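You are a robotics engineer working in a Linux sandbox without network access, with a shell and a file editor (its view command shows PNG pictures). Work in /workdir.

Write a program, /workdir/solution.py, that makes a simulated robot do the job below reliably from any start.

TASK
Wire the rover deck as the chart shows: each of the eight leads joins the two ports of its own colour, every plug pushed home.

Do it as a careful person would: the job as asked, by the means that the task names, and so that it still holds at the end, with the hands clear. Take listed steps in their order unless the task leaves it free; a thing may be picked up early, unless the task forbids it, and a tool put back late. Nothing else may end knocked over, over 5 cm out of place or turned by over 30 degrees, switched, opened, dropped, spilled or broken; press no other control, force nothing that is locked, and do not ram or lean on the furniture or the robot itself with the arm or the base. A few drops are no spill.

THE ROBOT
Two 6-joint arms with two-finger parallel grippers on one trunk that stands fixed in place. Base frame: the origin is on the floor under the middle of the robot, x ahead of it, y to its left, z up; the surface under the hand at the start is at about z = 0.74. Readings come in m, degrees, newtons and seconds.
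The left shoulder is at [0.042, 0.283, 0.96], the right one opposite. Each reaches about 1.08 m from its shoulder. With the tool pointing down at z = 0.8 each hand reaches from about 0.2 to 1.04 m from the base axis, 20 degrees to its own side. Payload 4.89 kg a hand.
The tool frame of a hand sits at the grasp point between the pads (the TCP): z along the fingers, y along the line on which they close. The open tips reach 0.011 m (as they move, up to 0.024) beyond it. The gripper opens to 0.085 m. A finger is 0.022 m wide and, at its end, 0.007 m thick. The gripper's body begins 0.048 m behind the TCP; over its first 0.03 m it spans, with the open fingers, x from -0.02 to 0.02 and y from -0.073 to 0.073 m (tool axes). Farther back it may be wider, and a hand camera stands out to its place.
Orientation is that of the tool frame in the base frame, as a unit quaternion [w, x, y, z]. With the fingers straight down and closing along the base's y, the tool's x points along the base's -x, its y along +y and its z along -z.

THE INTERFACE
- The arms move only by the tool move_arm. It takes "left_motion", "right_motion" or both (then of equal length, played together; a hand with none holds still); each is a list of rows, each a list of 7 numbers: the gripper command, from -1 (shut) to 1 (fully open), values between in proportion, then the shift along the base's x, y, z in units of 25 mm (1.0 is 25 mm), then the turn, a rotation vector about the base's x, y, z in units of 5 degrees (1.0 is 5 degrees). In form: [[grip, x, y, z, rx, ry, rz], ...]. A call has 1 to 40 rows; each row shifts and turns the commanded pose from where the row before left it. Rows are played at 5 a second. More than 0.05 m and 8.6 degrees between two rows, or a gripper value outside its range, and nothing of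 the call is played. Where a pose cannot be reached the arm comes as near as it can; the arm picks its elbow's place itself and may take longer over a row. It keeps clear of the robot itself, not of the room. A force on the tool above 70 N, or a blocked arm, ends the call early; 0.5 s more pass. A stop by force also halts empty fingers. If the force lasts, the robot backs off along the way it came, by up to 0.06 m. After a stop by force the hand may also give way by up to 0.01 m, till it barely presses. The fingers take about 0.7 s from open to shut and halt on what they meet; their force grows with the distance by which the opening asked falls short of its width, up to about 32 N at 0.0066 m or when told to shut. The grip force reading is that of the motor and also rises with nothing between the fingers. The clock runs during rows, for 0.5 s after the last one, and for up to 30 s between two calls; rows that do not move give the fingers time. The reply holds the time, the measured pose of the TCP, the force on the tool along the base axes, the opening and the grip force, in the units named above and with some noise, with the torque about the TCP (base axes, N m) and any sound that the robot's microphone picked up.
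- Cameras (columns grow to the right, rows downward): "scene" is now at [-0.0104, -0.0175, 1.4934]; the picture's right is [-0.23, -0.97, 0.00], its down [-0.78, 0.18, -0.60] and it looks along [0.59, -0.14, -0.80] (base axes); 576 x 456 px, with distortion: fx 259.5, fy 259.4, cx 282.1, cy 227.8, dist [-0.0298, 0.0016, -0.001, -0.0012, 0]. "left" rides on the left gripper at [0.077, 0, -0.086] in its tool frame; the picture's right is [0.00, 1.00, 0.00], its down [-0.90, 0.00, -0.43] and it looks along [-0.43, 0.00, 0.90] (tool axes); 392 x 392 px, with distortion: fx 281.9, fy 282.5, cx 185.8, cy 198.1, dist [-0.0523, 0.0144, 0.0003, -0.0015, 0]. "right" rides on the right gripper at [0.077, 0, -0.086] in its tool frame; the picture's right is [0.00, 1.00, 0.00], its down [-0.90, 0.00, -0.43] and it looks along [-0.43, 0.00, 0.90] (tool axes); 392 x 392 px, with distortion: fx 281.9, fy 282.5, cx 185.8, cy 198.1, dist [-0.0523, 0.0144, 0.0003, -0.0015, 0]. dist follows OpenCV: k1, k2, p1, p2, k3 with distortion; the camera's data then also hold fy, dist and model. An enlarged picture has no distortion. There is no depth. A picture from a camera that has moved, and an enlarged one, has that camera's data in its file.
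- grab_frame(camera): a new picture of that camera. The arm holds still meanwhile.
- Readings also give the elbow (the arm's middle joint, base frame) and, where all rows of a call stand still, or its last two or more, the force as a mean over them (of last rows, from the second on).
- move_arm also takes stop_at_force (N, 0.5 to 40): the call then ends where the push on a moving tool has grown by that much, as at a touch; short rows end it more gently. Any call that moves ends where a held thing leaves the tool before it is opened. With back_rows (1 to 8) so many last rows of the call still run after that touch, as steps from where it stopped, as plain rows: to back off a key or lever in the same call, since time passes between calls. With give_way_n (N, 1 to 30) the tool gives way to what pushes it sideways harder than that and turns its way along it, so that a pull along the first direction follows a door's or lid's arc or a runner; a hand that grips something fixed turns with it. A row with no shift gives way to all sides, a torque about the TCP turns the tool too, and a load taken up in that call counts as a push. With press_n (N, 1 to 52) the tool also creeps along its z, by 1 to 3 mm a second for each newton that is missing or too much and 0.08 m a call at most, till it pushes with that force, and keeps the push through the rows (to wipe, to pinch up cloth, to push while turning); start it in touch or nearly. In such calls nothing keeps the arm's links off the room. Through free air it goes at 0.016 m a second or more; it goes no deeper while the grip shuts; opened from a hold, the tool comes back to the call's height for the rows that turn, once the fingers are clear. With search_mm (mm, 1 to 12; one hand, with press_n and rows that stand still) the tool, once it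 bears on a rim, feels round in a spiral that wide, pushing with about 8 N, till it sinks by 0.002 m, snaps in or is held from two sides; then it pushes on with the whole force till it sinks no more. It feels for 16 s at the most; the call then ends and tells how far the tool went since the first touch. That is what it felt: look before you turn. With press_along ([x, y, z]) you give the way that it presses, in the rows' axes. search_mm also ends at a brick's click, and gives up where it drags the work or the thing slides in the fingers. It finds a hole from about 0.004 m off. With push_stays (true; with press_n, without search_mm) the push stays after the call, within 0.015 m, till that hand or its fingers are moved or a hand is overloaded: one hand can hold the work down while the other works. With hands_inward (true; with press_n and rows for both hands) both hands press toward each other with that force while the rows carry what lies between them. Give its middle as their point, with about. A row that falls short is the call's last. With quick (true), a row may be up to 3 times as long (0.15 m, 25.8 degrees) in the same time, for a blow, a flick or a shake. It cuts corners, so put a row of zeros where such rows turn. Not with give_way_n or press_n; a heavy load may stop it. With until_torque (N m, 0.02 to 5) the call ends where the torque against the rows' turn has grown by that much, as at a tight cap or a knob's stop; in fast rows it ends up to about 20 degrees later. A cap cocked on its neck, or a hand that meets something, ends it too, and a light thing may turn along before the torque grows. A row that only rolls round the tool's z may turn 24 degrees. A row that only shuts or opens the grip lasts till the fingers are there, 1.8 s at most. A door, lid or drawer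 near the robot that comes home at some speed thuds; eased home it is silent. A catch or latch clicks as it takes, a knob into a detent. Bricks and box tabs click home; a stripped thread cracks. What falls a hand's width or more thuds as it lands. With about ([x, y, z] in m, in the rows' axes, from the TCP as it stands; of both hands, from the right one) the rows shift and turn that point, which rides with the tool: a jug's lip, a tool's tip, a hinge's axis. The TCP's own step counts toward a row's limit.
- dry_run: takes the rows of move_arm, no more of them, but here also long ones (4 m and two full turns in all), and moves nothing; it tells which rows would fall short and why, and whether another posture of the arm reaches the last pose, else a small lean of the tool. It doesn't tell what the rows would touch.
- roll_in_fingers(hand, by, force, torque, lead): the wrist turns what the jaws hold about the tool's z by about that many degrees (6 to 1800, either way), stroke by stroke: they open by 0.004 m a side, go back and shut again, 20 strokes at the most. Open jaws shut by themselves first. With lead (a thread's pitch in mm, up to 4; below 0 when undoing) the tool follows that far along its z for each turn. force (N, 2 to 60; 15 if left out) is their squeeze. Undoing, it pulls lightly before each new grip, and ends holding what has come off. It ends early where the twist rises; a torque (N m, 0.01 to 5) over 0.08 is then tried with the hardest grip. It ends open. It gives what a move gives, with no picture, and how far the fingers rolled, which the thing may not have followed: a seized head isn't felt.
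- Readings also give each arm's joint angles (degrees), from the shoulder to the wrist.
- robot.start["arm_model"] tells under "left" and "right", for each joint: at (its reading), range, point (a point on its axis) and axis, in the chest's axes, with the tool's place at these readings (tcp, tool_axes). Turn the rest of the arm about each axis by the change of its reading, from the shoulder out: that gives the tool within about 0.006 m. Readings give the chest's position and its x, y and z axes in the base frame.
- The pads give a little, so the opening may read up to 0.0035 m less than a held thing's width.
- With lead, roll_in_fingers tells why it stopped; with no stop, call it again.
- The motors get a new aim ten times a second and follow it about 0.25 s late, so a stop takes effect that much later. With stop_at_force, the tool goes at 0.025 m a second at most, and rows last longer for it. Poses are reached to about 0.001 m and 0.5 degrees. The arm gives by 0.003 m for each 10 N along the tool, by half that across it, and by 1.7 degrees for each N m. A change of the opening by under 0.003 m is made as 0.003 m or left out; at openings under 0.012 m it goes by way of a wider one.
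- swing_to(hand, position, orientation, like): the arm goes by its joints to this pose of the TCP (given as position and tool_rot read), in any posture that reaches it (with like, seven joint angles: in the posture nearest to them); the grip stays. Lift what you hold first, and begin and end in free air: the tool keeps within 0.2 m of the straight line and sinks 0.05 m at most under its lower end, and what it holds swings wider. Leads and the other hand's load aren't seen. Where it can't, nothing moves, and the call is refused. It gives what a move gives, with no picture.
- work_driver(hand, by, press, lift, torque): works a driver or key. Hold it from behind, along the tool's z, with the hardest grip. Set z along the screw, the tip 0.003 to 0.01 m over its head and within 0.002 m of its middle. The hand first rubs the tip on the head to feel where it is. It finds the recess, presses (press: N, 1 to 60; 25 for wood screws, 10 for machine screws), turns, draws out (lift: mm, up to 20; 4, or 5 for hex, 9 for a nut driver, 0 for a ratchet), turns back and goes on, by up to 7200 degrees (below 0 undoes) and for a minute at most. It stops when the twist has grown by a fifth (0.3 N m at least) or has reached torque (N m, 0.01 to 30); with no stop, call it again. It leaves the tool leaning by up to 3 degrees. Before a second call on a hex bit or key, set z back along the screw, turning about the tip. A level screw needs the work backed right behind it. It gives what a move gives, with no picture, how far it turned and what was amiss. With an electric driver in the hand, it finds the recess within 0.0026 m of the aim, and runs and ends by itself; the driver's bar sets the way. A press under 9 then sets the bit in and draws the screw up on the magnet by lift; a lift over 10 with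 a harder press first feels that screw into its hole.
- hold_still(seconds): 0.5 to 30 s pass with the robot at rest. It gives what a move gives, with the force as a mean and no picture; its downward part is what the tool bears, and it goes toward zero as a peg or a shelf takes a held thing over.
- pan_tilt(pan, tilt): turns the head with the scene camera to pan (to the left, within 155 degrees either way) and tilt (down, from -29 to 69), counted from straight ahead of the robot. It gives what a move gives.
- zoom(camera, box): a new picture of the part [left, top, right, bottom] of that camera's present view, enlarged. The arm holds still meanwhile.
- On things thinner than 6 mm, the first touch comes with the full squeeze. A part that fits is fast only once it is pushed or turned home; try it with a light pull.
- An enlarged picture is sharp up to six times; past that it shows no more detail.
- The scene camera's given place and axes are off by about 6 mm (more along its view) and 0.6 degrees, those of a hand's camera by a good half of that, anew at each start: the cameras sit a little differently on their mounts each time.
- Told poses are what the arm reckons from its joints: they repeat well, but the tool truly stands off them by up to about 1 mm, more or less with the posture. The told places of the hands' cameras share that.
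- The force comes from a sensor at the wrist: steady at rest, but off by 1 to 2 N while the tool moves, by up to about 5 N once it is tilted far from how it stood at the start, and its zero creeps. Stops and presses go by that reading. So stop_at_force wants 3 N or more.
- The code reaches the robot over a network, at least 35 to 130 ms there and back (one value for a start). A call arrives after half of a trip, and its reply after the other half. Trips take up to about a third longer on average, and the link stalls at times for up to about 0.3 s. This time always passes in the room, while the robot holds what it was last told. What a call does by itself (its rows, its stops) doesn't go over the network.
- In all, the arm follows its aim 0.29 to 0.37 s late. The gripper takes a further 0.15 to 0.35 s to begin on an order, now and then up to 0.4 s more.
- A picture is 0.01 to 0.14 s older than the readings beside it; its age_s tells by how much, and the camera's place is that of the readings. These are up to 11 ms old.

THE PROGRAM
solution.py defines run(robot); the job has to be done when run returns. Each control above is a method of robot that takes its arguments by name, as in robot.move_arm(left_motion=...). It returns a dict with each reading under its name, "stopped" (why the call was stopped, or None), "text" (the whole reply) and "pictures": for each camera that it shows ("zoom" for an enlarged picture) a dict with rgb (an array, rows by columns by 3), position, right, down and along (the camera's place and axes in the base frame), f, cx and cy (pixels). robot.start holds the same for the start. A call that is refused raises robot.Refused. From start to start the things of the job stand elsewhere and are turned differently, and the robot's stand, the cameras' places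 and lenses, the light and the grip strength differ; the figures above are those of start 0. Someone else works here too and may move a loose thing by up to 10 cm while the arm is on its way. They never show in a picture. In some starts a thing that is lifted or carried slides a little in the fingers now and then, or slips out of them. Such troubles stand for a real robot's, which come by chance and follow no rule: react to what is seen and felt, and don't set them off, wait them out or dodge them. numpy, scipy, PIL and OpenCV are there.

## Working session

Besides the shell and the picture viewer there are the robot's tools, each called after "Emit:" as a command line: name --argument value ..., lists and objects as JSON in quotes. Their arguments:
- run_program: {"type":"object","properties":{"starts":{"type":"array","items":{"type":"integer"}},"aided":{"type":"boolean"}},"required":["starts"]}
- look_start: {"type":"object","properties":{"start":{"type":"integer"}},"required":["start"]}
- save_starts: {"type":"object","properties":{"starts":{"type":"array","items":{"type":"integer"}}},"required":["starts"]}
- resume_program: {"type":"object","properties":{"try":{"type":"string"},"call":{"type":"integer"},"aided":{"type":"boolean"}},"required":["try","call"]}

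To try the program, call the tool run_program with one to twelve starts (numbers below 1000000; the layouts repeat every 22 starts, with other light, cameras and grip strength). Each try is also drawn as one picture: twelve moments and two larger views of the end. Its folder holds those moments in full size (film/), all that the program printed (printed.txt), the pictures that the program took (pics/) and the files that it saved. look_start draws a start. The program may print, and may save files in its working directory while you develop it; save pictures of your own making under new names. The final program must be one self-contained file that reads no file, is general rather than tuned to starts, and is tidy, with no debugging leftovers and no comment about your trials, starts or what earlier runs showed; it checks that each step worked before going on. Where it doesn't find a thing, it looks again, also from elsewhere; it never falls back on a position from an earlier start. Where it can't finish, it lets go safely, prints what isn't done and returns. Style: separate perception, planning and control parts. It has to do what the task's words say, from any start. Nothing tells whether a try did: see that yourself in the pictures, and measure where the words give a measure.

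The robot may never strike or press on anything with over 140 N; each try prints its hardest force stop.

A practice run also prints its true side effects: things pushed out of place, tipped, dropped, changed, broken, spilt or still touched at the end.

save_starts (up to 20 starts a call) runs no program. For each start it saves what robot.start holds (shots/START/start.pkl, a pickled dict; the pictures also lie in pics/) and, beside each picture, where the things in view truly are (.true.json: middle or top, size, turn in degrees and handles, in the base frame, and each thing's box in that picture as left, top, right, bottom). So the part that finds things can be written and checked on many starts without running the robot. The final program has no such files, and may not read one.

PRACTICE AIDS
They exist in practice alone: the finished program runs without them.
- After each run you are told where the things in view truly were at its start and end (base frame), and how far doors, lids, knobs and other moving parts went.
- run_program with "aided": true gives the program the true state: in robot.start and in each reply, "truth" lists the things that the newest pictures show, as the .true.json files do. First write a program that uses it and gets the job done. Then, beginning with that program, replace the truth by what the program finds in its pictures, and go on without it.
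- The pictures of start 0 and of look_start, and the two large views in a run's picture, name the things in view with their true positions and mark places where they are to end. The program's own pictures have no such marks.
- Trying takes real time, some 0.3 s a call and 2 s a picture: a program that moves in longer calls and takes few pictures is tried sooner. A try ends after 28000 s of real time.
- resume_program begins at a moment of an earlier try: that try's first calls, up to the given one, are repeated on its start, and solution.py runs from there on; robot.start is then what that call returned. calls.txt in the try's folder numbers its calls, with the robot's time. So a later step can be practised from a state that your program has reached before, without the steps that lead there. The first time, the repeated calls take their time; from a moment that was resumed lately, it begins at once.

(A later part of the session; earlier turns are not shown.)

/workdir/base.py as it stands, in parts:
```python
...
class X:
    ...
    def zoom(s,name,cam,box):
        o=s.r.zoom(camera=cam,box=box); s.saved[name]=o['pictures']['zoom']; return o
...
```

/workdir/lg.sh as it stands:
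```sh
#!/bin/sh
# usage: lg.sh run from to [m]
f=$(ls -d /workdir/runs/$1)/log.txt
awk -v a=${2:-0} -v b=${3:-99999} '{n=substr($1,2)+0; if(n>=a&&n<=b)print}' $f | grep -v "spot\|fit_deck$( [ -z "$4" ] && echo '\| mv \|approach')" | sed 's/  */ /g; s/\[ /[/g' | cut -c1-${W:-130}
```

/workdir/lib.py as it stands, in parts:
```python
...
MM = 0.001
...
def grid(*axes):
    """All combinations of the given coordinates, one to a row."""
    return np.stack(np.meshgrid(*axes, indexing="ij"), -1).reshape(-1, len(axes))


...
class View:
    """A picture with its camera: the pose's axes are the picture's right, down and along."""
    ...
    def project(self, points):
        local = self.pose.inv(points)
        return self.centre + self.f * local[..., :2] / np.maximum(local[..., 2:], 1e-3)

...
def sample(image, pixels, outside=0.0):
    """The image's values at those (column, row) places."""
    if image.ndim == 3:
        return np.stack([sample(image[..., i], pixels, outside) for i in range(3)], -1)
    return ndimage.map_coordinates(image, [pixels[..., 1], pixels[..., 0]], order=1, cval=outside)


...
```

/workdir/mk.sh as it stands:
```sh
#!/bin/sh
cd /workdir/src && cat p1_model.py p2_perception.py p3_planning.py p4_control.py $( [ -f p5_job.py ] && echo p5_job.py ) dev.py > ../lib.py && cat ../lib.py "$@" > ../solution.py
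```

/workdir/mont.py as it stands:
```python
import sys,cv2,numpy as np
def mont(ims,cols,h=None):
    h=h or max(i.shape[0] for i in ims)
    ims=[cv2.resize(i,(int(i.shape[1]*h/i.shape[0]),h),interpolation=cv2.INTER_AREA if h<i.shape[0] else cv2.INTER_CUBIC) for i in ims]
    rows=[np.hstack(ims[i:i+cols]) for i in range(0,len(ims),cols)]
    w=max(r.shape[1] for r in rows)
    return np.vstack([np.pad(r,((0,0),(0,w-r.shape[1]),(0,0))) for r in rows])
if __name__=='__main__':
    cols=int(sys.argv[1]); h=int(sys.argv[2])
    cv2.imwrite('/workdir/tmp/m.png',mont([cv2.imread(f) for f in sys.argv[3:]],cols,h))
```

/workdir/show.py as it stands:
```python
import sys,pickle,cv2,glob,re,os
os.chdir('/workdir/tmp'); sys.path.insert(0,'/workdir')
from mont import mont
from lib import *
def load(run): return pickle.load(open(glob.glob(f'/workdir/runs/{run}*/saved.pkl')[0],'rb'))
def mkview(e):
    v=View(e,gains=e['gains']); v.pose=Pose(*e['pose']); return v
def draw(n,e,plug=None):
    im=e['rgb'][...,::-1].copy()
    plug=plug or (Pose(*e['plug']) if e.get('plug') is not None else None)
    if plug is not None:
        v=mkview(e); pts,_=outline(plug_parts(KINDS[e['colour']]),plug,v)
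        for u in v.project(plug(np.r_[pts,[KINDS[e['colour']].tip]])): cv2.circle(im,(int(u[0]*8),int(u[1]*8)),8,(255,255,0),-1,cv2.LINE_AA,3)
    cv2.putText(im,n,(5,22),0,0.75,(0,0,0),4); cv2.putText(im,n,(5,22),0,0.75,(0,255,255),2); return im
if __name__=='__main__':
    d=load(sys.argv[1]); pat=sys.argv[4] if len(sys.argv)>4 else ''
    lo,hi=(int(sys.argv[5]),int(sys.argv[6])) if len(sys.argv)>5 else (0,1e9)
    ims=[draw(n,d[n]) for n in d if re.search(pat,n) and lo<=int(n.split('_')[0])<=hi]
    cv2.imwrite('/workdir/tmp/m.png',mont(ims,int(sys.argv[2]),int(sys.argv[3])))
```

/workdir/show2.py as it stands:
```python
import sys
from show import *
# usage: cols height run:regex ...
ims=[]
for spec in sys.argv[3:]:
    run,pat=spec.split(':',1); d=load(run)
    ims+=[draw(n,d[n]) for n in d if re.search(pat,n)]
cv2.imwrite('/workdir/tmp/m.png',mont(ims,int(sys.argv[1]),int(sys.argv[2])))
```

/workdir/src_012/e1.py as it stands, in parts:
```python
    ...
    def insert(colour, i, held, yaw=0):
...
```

View /workdir/start0/pics/000_scene.png

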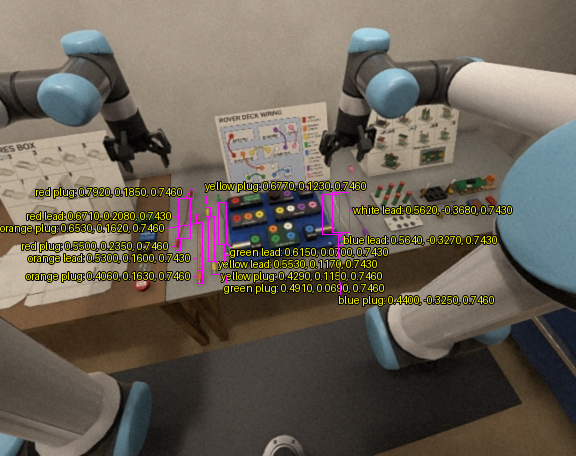

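```bash
cd /workdir && W=150 ./lg.sh 012_start30 500 540 m | tail -42; echo; W=150 ./lg.sh 012_start4 520 552 m | tail -36
```

```text
[500] mv r 1193.5 6 [500.4 -125.1 1032.8] [-105. 0. -22.] F [0. 0.2 -0.6] w 11.9 
[502] measured c(-1.7,24.7) a55 r0 -> c(-4.9,28.5) a37 r0 [-0.02 0.18]
[502] TROUBLE white the held plug does not show
[503] mv r 1201.6 31 [374.6 -159.7 785.8] [-0. 10. 0.] F [5.9 -0.4 10. ] w 11.9 
[504] mv r 1203.9 2 [374.2 -159.7 786.1] [-0. 10. 0.] F [0.7 0.3 0.1] w 20.2 
[505] mv r 1206.0 7 [383.6 -160. 900.7] [-0. 10. 0.] F [0.8 0.3 -0.2] w 20.2 
[505] ==== PLUG white [0, 1] 1206.0
[506] mv r 1208.2 7 [488.9 -243.1 988.7] [-0. 23. 9.] F [0. 0.2 0. ] w 85.3 
[508] mv r 1209.9 4 [488.9 -167.8 989.1] [0. 22. -9.] F [1.4 -0.4 0.4] w 85.3 
[510] mv r 1212.1 2 [489.3 -148.4 963.4] [0. 21. -10.] F [0.8 -0.4 0.3] w 85.3 
[512] mv r 1214.1 6 [487.1 -244.3 958.8] [-0. 20. 16.] F [0.4 0.9 0.4] w 85.3 
[513] located white [105.3 -260.9 14. ] yaw 81 pitch 54 roll 8 0.961
[513] grasp 1.481 ('c(-2.9,21.6) a35 r0', 24, [-93.0, 1.0, 5.0])
[514] mv r 1220.0 20 [471.4 -182.6 805.3] [-93. 1. 5.] F [0.4 0.3 0.3] w 24.1 
[515] mv r 1222.1 7 [473.6 -182.2 775. ] [-93. 1. 5.] F [0.2 0.3 0.5] w 24.1 s 
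[516] mv r 1224.0 2 [475.7 -182.3 777.4] [-93. 1. 5.] F [2.9 0.8 5.7] w 0.0 
[517] mv r 1225.9 2 [475.6 -182.3 777.6] [-93. 1. 5.] F [0.5 0.8 0.1] w 24.1 
[518] mv r 1227.3 3 [467.7 -182.5 832.9] [-93. 1. 5.] F [0.3 0.6 -0.2] w 24.1 
[518] TROUBLE white the fingers did not shut on the plug's body
[518] ==== PLUG white [0, 1] 1227.3
[519] mv r 1231.7 18 [489. -242.5 989.3] [0. 22. 9.] F [0.3 0.4 -0.6] w 85.3 
[521] mv r 1233.2 4 [489. -167.9 989.2] [0. 22. -9.] F [1. -0.2 -0.2] w 85.3 
[523] mv r 1235.4 2 [486.9 -148.4 963.7] [-0. 21. -10.] F [0.9 0. 0.3] w 85.3 
[525] mv r 1237.3 6 [486.1 -244. 958.2] [0. 20. 16.] F [0.1 0.4 -0.3] w 85.3 
[526] located white [104.7 -262.4 6.4] yaw 90 pitch -22 roll 2 0.926
[526] grasp 16.108 ('c(0.3,25.5) a75 r0', 24, [-89.0, 37.0, 3.0])
[527] mv r 1240.0 6 [486. -146.9 980.9] [0. 20. -10.] F [0.6 -0.7 -0.1] w 85.3 
[529] mv r 1241.7 5 [485.6 -243.2 976.3] [-0. 21. 16.] F [0.1 0.6 -0.5] w 85.3 
[530] located white [104.3 -260.5 14.5] yaw 80 pitch 56 roll 9 0.971
[530] grasp 1.481 ('c(-2.9,21.6) a35 r0', 24, [-93.0, -1.0, 5.0])
[531] mv r 1247.3 19 [469.9 -181.8 806.2] [-93. -1. 5.] F [0.9 0.4 0.8] w 24.1 
[532] mv r 1249.6 8 [472.9 -181.3 776.1] [-93. -1. 5.] F [0.4 0.2 0.7] w 24.1 s 
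[533] mv r 1251.1 2 [472.8 -181.3 776.2] [-93. -1. 5.] F [0.3 0.5 0.4] w 0.0 
[534] mv r 1252.6 2 [472.9 -182.4 776.1] [-93. -1. 5.] F [0.7 0.2 0.4] w 24.1 
[535] mv r 1253.9 3 [467.3 -180.1 836.2] [-93. -1. 5.] F [0.6 0.3 0. ] w 24.1 
[535] TROUBLE white the fingers did not shut on the plug's body
[535] ==== PLUG white [0, 1] 1253.9
[536] mv r 1258.2 18 [489.6 -243. 988.7] [-0. 22. 9.] F [0.4 0.3 -0.2] w 85.3 
[538] mv r 1259.8 4 [488.3 -167.5 989. ] [-0. 23. -9.] F [0.9 -0.1 0.4] w 85.3 
[540] mv r 1262.6 6 [383.6 -25.5 1029.5] [0. 20. -10.] F [0.7 -0.3 0.1] w 85.3 

[521] mv l 1054.7 8 [315.9 498.5 984.7] [0. 21. 10.] F [-1.8 -0.5 0.2] w 85.3 
[523] mv l 1056.4 5 [314.4 594.1 981.3] [-0. 20. -16.] F [-1.4 -0.3 -1. ] w 85.3 
[524] located red [-67.5 461.9 14.3] yaw -85 pitch 50 roll -2 0.731
[524] grasp 22.444 ('c(-3.7,24.5) a45 r15', 26, [104.0, -6.0, 8.0])
[525] mv l 1059.4 8 [294.8 351.6 961.9] [0. 21. 10.] F [-1.9 0. 0.7] w 85.3 
[527] mv l 1061.5 7 [292.9 447.1 956.9] [0. 20. -16.] F [-1.9 -0.2 -0.2] w 85.3 
[528] located red [-85.9 314.9 12.9] yaw -88 pitch 31 roll -22 0.931
[528] grasp 7.22 ('c(-3.7,24.5) a45 r75', 22, [126.0, 0.0, 43.0])
[529] mv l 1068.8 30 [315.9 408.4 793.3] [126. 1. 43.] F [-3.2 -1.7 0.4] w 22.4 
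[530] mv l 1071.0 8 [299.4 396.6 770.4] [126. 0. 43.] F [-2.6 -1.4 0.3] w 22.4 s 
[531] mv l 1072.7 2 [299.4 396.7 770.5] [126. 0. 43.] F [-2.6 -1.5 0.6] w 0.0 
[532] mv l 1074.2 2 [299.4 396.7 770.5] [126. 0. 43.] F [-2.4 -1.7 0.4] w 22.0 
[533] mv l 1075.6 4 [333. 420.2 814.8] [126. -0. 43.] F [-2.7 -2.1 -0.7] w 22.0 
[533] TROUBLE red the fingers did not shut on the plug's body
[533] ==== PLUG red [0, 1] 1075.6
[534] mv l 1082.0 28 [488.5 392.7 987.6] [-0. 23. -9.] F [-2.4 -0.3 -0.5] w 85.3 
[536] mv l 1083.5 4 [488.8 317.3 987.7] [-0. 23. 9.] F [-2. 0.2 -0.3] w 85.3 
[538] mv l 1086.3 8 [283.8 342.1 961.8] [0. 20. 10.] F [-1.9 0.5 -0.4] w 85.3 
[540] mv l 1088.4 7 [283.4 436.9 957. ] [-0. 20. -16.] F [-1.4 -0.2 -0.5] w 85.3 
[541] located red [-95.5 306.3 11.1] yaw -97 pitch 27 roll -23 0.917
[541] grasp 9.709 ('c(-6.0,26.9) a45 r75', 22, [117.0, 4.0, 45.0])
[542] mv l 1091.5 8 [502.3 357.6 964.1] [0. 21. 10.] F [-1.7 0.1 -0.2] w 85.3 
[544] mv l 1093.4 6 [500.1 454.1 959.8] [0. 20. -16.] F [-1.3 -0.1 -0.5] w 85.3 
[545] located red [118.7 320.5 5.6] yaw -20 pitch 2 roll -0 0.98
[545] grasp 12.019 ('c(-3.6,27.4) a55 r0', 24, [160.0, 35.0, 0.0])
[546] mv l 1100.5 29 [313.3 393.2 792.8] [117. 4. 45.] F [-3.3 -2.3 -0.3] w 22.0 
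[547] mv l 1102.7 8 [293. 385.4 769.7] [117. 4. 45.] F [-2.6 -1.6 0.2] w 22.0 s 
[548] mv l 1104.4 2 [293.1 385.4 769.8] [117. 4. 45.] F [-2.6 -1.7 0.5] w 0.0 
[549] mv l 1105.9 2 [293.1 385.3 769.8] [117. 4. 45.] F [-2.5 -1.6 0.2] w 22.0 
[550] mv l 1107.3 4 [332.5 403. 813.5] [117. 4. 45.] F [-3.5 -2.2 -0.2] w 22.0 
[550] TROUBLE red the fingers did not shut on the plug's body
[550] ==== PLUG red [0, 1] 1107.3
[551] mv l 1113.5 27 [488.5 392.9 987.3] [0. 22. -9.] F [-2.2 -0.2 0. ] w 85.3 
```

```bash
cd /workdir && python3 - <<'E'
import pickle,glob
for r in ('012_start30','012_start4'):
    d=pickle.load(open(f'runs/{r}/saved.pkl','rb')); print([k for k in d if 490<int(k.split('_')[0])<570])
E
```

```text
['496_mown', '496_mside', '499_mown', '499_mside', '502_mown', '502_mside', '509_wide0', '509_wide1', '513_close0', '513_close1', '522_wide0', '522_wide1', '526_close0', '526_close1', '530_close0', '530_close1', '539_wide0', '539_wide1', '543_close0', '543_close1', '547_close0', '547_close1', '554_mown', '554_mside', '557_mown', '557_mside', '564_mown', '564_mside', '567_mown', '567_mside']
['498_wide0', '498_wide1', '502_close0', '502_close1', '506_close0', '506_close1', '520_wide0', '520_wide1', '524_close0', '524_close1', '528_close0', '528_close1', '537_wide0', '537_wide1', '541_close0', '541_close1', '545_close0', '545_close1', '554_wide0', '554_wide1', '558_close0', '558_close1', '562_close0', '562_close1']
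```

```bash
cd /workdir && python3 show2.py 4 380 '012_start30:(513|526)_close' '012_start4:(528|541)_close'; W=150 ./lg.sh 012_start4 502 520 m | tail -16
```

```text
[507] mv l 1022.2 13 [330.9 429. 796.9] [2. 45. 0.] F [-4.1 -2. 0.1] w 20.4 
[508] mv l 1024.5 8 [331.4 429.2 765.5] [1. 45. -0.] F [-4. -1.8 1. ] w 20.4 s 
[509] mv l 1026.0 2 [331.4 429.2 765.6] [1. 45. -0.] F [-4. -1.8 0.9] w 12.0 
[510] mv l 1029.5 14 [450.3 325.9 1029.7] [2. 45. 0.] F [-3.9 -1.8 -0.3] w 12.0 
[510] insertion 4.758 cable 110 lean -165
[510] approach [[84.0, 206.0, 237.0], [91.0, 187.0, 167.0], [100.0, 164.0, 147.0], [105.0, 148.0, 137.0]]
[511] mv l 1035.3 25 [480.7 280.5 982.5] [58. -55. -53.] F [3.2 0.3 0.5] w 12.0 
[512] truth [([121, 254, 71], 3)]
[513] mv l 1037.8 15 [457.6 263.3 920.1] [57. -55. -53.] F [2.5 1.1 1.1] w 12.0 
[513] TROUBLE red the left hand did not arrive: out of reach
[514] mv l 1044.9 32 [372. 420.2 781.5] [-0. 10. -0.] F [-0.8 0.5 -0.4] w 12.0 
[515] mv l 1046.4 2 [372. 420. 781.5] [-0. 10. -0.] F [-0.9 0.8 -0.2] w 19.6 
[516] mv l 1048.5 7 [383.7 420.4 900.8] [-0. 10. -0.] F [-1.2 0.6 -1. ] w 19.6 ['thud'] 
[516] ==== PLUG red [0, 1] 1048.5
[517] mv l 1050.4 6 [488.7 392. 986.6] [-0. 23. -9.] F [-2. -0.4 -0.9] w 85.3 
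[519] mv l 1051.9 4 [488.1 318. 988.2] [0. 22. 9.] F [-1.9 0.2 0. ] w 85.3 
```

View /workdir/tmp/m.png

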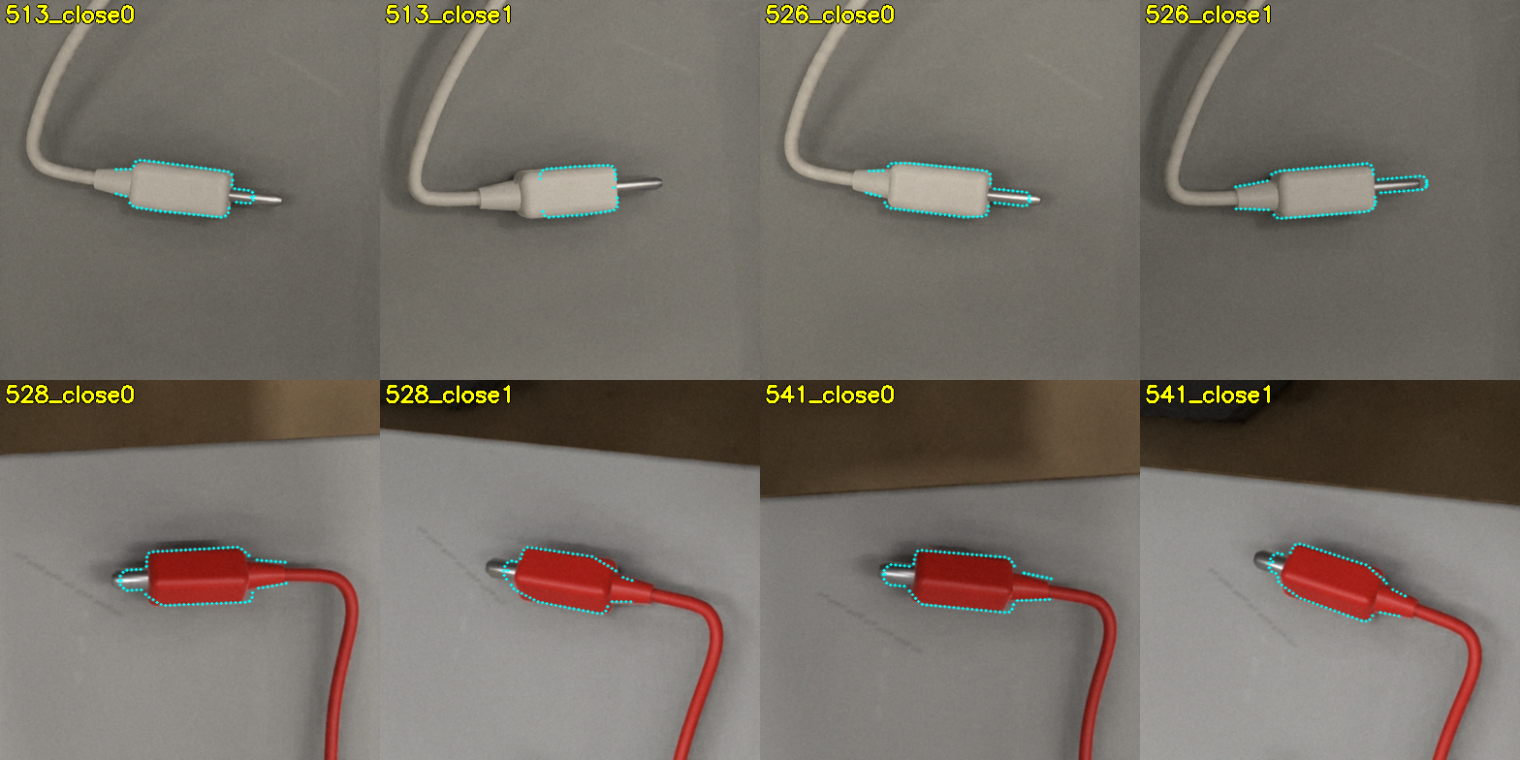

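```bash
cd /workdir && ./mk.sh && cat > t_lay.py <<'E'
import os,sys,pickle,json,glob
os.chdir('/workdir/tmp'); sys.path.insert(0,'/workdir')
from lib import *
L=pickle.load(open('layouts.pkl','rb'))
print(type(L), list(L.items())[0] if isinstance(L,dict) else L[0])
f=glob.glob('/workdir/shots/4/pics/*scene*.true.json')[0]
t=json.load(open(f)); t=t['things'] if isinstance(t,dict) else t
print([e for e in t if 'green' in e['name']][:4]); print(sorted(set(e['name'] for e in t)))
E
python3 t_lay.py | cut -c1-1500
```

```text
<class 'dict'> (0, (array([ 0.47, -0.13,  0.74]), [('red', array([0.55, 0.23, 0.75]), -102.0), ('red', array([0.79, 0.18, 0.75]), -102.0), ('orange', array([0.41, 0.16, 0.75]), -90.0), ('orange', array([0.65, 0.16, 0.75]), -90.0), ('yellow', array([0.43, 0.12, 0.75]), -88.0), ('yellow', array([0.68, 0.12, 0.75]), -88.0), ('green', array([0.49, 0.07, 0.75]), -88.0), ('green', array([0.74, 0.08, 0.75]), -88.0), ('blue', array([ 0.44, -0.33,  0.75]), -92.0), ('blue', array([ 0.69, -0.33,  0.75]), -92.0)]))
[{'name': 'green lead', 'centre': [0.416, 0.266, 0.743], 'corners': [[0.313, 0.264, 0.746], [0.313, 0.264, 0.746], [0.518, 0.273, 0.746], [0.518, 0.273, 0.746]], 'top_z': 0.746, 'box': [193, 207, 207, 268]}, {'name': 'green plug', 'centre': [0.292, 0.263, 0.746], 'size': [0.012, 0.012, 0.046], 'yaw': -87.0, 'tilt': 90, 'foot_top_z': [0.74, 0.752], 'box': [189, 268, 196, 284]}, {'name': 'green plug', 'centre': [0.539, 0.274, 0.746], 'size': [0.012, 0.012, 0.046], 'yaw': -87.0, 'tilt': 90, 'foot_top_z': [0.74, 0.752], 'box': [205, 195, 210, 207]}]
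['blue lead', 'blue plug', 'green lead', 'green plug', 'orange lead', 'orange plug', 'red lead', 'red plug', 'white lead', 'yellow lead', 'yellow plug']
```

```bash
cd /workdir && cat > t_lay.py <<'E'
import os,sys,pickle,json,glob
os.chdir('/workdir/tmp'); sys.path.insert(0,'/workdir')
from lib import *
L=pickle.load(open('layouts.pkl','rb'))
for k,(d,pl) in L.items():
    out={}
    for c,p,y in pl: out.setdefault(c[:2],[]).append(tuple(((p-d)[:2]/MM).round().astype(int).tolist()))
    print(k,(d[:2]/MM).round().astype(int),' '.join('%s%s'%(c,''.join('(%d,%d)'%q for q in v)) for c,v in sorted(out.items(),key=lambda e:-np.mean([q[1] for q in e[1]]))))
E
python3 t_lay.py
```

```text
0 [ 474 -132] re(76,367)(318,317) or(-68,295)(179,294) ye(-45,247)(203,255) gr(17,201)(264,208) bl(-34,-193)(214,-202)
1 [550  32] or(-29,338)(217,321) re(74,351)(306,265) ye(-41,293)(202,246) gr(-31,222)(216,200) bl(-10,-213)(237,-197)
2 [562 -24] re(-60,335)(186,361) ye(-11,270)(233,315) or(80,276)(327,277) gr(8,215)(250,264) bl(-46,-214)(200,-219)
3 [ 482 -120] or(-37,311)(211,315) re(81,352)(304,246) ye(-90,283)(157,274) gr(-43,206)(202,235) bl(-40,-205)(207,-209)
4 [378  80] re(-61,349)(186,355) or(-35,287)(213,281) ye(-75,241)(172,245) gr(-86,183)(161,194) bl(32,-189)(273,-247)
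5 [482  28] re(-16,341)(231,347) or(58,277)(305,257) ye(-12,273)(234,244) gr(-79,197)(167,229) bl(-75,-204)(173,-207)
6 [426 -76] or(-50,315)(196,292) re(19,274)(266,278) ye(-42,239)(205,245) gr(-63,188)(184,198) bl(17,-206)(264,-195)
7 [474  36] re(83,336)(330,328) or(-17,313)(228,343) ye(-56,251)(192,239) gr(-76,189)(171,201) bl(-24,-216)(223,-225)
8 [370  72] re(-77,354)(170,353) or(-59,294)(188,288) ye(-49,254)(199,253) gr(-47,222)(200,214) bl(-49,-192)(199,-195)
9 [538  36] re(9,353)(256,360) or(40,286)(288,284) ye(-62,232)(185,246) gr(-93,177)(154,195) bl(10,-244)(257,-263)
10 [434 -32] re(-91,349)(156,370) or(17,278)(254,349) ye(-60,296)(187,284) gr(-78,263)(169,239) bl(-77,-182)(170,-197)
11 [422  20] or(9,368)(235,268) re(75,274)(316,333) ye(-57,248)(190,251) gr(-22,215)(225,200) bl(-68,-189)(179,-213)
12 [442 -64] re(14,306)(258,268) ye(-98,316)(140,248) or(61,215)(308,233) gr(-12,194)(236,193) bl(-62,-233)(186,-231)
13 [482 -40] or(-67,340)(178,375) re(30,362)(266,289) ye(-43,269)(203,290) gr(-62,219)(185,220) bl(28,-182)(262,-260)
14 [582 -68] re(44,320)(291,306) or(-88,295)(159,291) ye(-83,234)(164,231) gr(-61,191)(187,190) bl(-23,-223)(225,-224)
15 [522  28] re(-23,329)(225,336) ye(-66,296)(179,259) or(24,287)(271,267) gr(-73,236)(173,206) bl(-18,-217)(230,-206)
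16 [466 -32] re(-68,363)(180,369) or(-43,319)(203,291) gr(-73,277)(168,221) ye(48,211)(292,243) bl(48,-195)(289,-250)
17 [ 378 -132] re(-23,336)(224,354) ye(-2,279)(240,326) or(60,326)(301,271) gr(-55,205)(192,212) bl(-85,-197)(162,-199)
18 [542 -68] re(-87,332)(159,359) or(56,284)(303,287) ye(-35,273)(212,264) gr(-83,208)(164,222) bl(-65,-222)(182,-232)
19 [470 -28] re(40,368)(284,332) or(-71,364)(172,315) ye(-48,264)(199,278) gr(-43,194)(203,221) bl(-68,-196)(173,-249)
```

```bash
cd /workdir && python3 show2.py 3 500 '012_start4:scene|cal' '012_start30:scene|cal'
```

```text
(no output)
```

View /workdir/tmp/m.png

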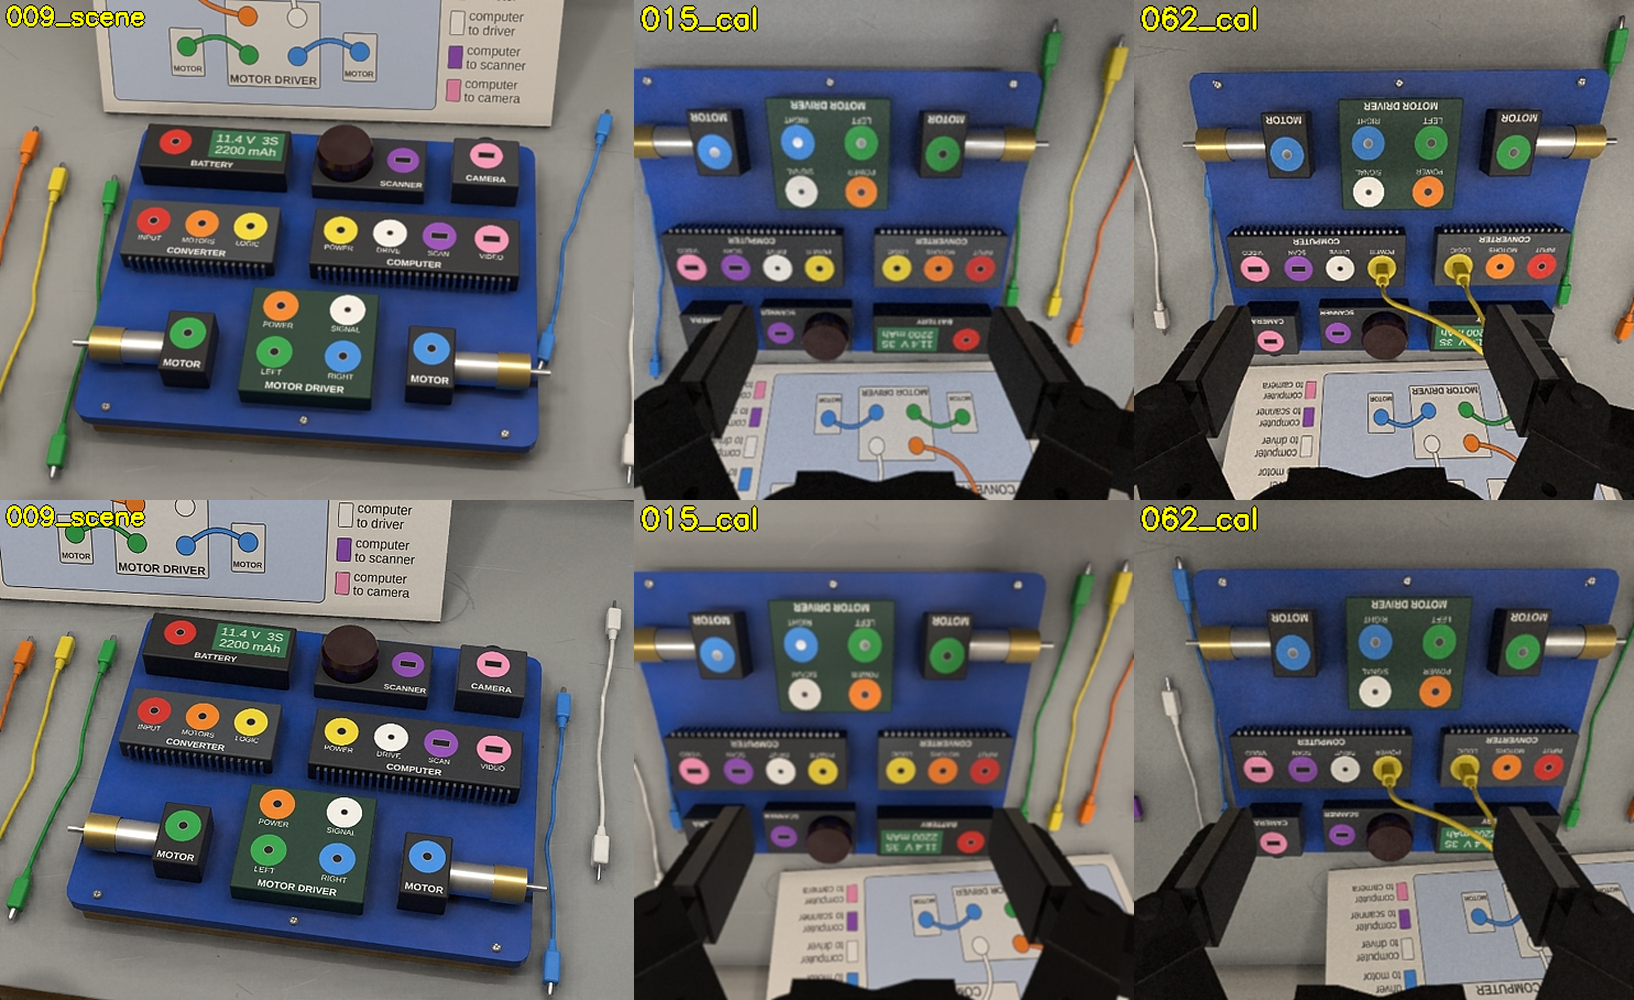

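```bash
cd /workdir && cat shots/*/pics/*.true.json | grep -o '"name": *"[^"]*"' | sort | uniq -c; ls runs/008_start8 runs/008_start8/pics | head -30; python3 - <<'E'
import os,sys,pickle
os.chdir('/workdir/tmp'); sys.path.insert(0,'/workdir')
from lib import *
from mont import mont
L=pickle.load(open('layouts.pkl','rb'))
ims=[]
for k in (0,4,9,14):
    s=pickle.load(open(f'/workdir/shots/{k}/start.pkl','rb')); v=View(s['pictures']['scene'])
    d=L[k][0]; xs=np.arange(600,-250,-2.); ys=np.arange(900,-900,-2.)
    px=v.project(grid(xs,ys,[0])*MM+d).reshape(len(xs),len(ys),2)
    im=np.uint8(sample(v.raw,px)*255)[...,::-1].copy()
    for x in range(-200,600,100): cv2.line(im,(0,(600-x)//2),(900,(600-x)//2),(0,255,255) if x else (0,0,255),1)
    for y in range(-800,900,200): cv2.line(im,((900-y)//2,0),((900-y)//2,500),(0,255,255) if y else (0,0,255),1)
    ims.append(im)
cv2.imwrite('m.png',mont(ims,2,400))
E
```

```text
    120 "name": "blue lead"
    240 "name": "blue plug"
    120 "name": "green lead"
    240 "name": "green plug"
    120 "name": "orange lead"
    240 "name": "orange plug"
    120 "name": "red lead"
    240 "name": "red plug"
    120 "name": "white lead"
    120 "name": "yellow lead"
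    240 "name": "yellow plug"
runs/008_start8:
calls.txt
film
film.png
log.txt
pics
printed.txt
saved.pkl
solution.py

runs/008_start8/pics:
000_left.json
000_left.png
000_right.json
000_right.png
000_scene.json
000_scene.png
002_left.json
002_left.png
004_zoom.json
004_zoom.png
005_zoom.json
005_zoom.png
006_zoom.json
006_zoom.png
009_zoom.json
009_zoom.png
010_left.json
010_left.png
011_zoom.json
```

View /workdir/tmp/m.png

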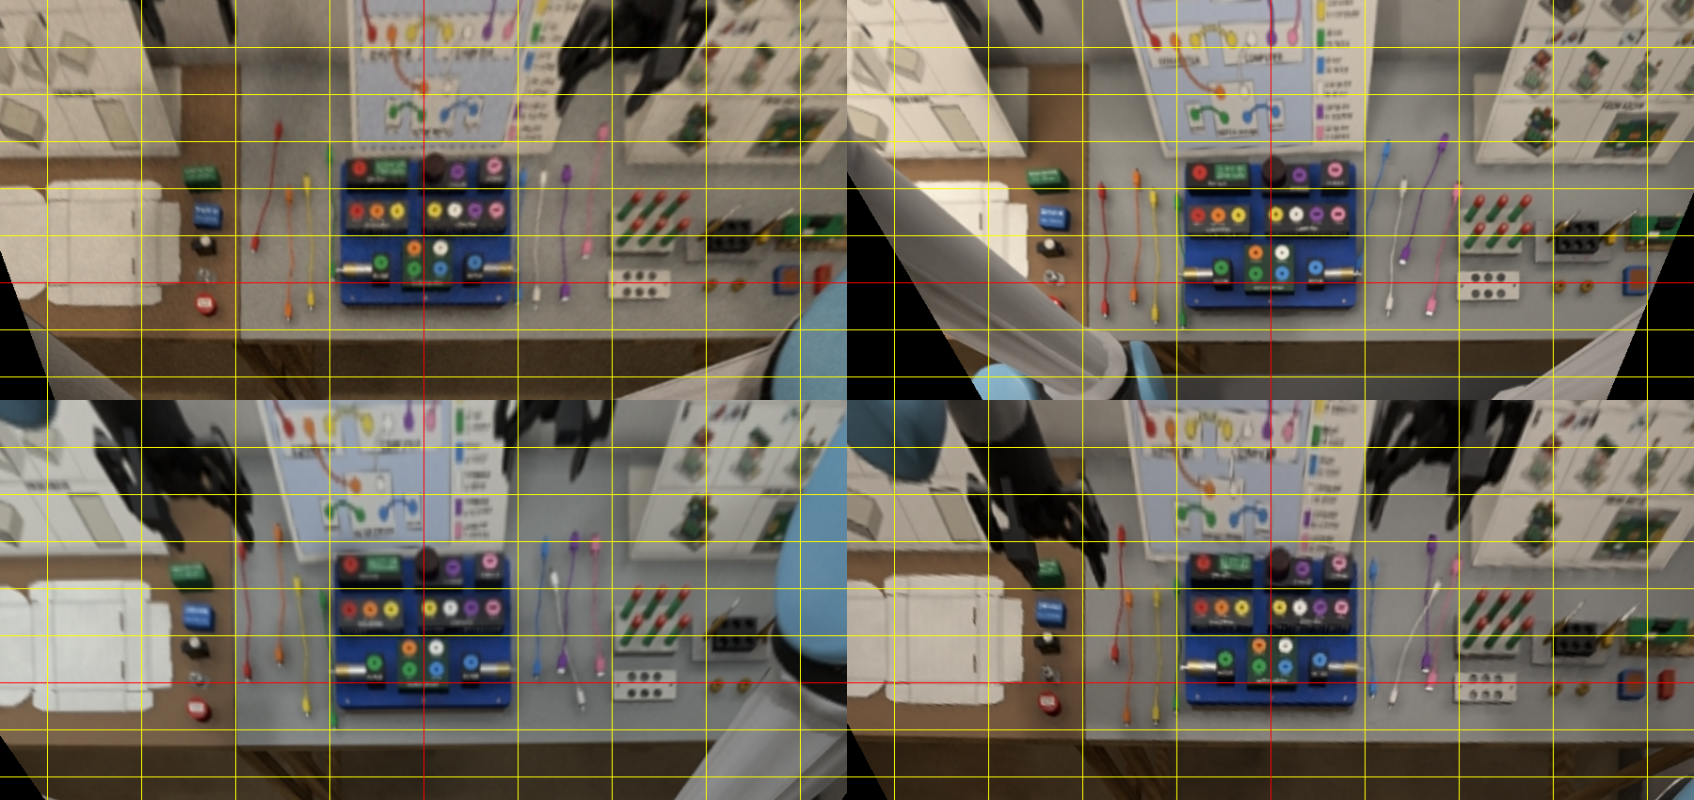

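```bash
cd /workdir && python3 - <<'E'
from show import *
d=load('008_start8'); print(list(d)[:30])
import glob,json
ims=[]
for f in sorted(glob.glob('/workdir/runs/008_start8/pics/*zoom.png'))[:40]:
    im=cv2.imread(f); cv2.putText(im,f[-12:-9],(5,30),0,1,(0,0,255),2); ims.append(im)
cv2.imwrite('m.png',mont(ims[:18],6,260))
E
```

```text
['002_start', '002_g0', '004_z1', '005_zs', '006_zs', '008_zs', '009_g1', '010_zs', '011_g2', '012_zs', '014_z2', '015_g3', '016_z3', '018_zs', '020_zt']
```

View /workdir/tmp/m.png

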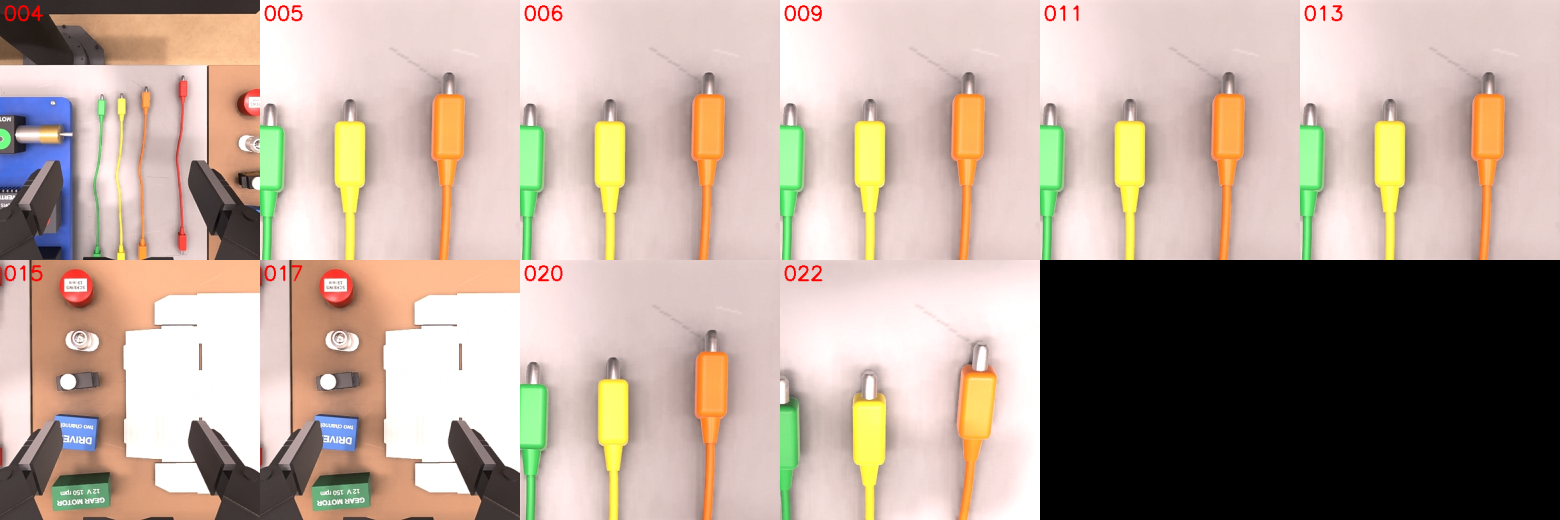

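```bash
cd /workdir && ls shots | tr '\n' ' '; python3 - <<'E'
from show import *
import glob,json
for f in ('005','022'):
    im=cv2.imread(f'/workdir/runs/008_start8/pics/{f}_zoom.png')[...,::-1]; h,w=im.shape[:2]
    for n,(u,v) in dict(gr=(.03,.6),ye=(.35,.6),orr=(.74,.52),tab=(.55,.2)).items(): print(f,n,im[int(v*h),int(u*w)],end='; ')
    print()
ims=[]
for k in sorted(int(s) for s in os.listdir('/workdir/shots')):
    for c in ('left','right'):
        im=cv2.imread(glob.glob(f'/workdir/shots/{k}/pics/*{c}.png')[0]); cv2.putText(im,f'{k}{c[0]}',(5,60),0,2,(0,0,255),4); ims.append(im)
cv2.imwrite('m.png',mont(ims,14,120))
E
```

```text
0 1 10 11 12 13 14 15 16 17 18 19 2 22 23 24 25 26 27 28 29 3 30 31 32 33 34 35 36 37 38 39 4 5 52 6 7 74 8 9 005 gr [169 255 174]; 005 ye [254 254 127]; 005 orr [255 184  86]; 005 tab [238 214 212]; 
022 gr [126 230 134]; 022 ye [255 255 122]; 022 orr [254 219 109]; 022 tab [253 238 237]; 
```

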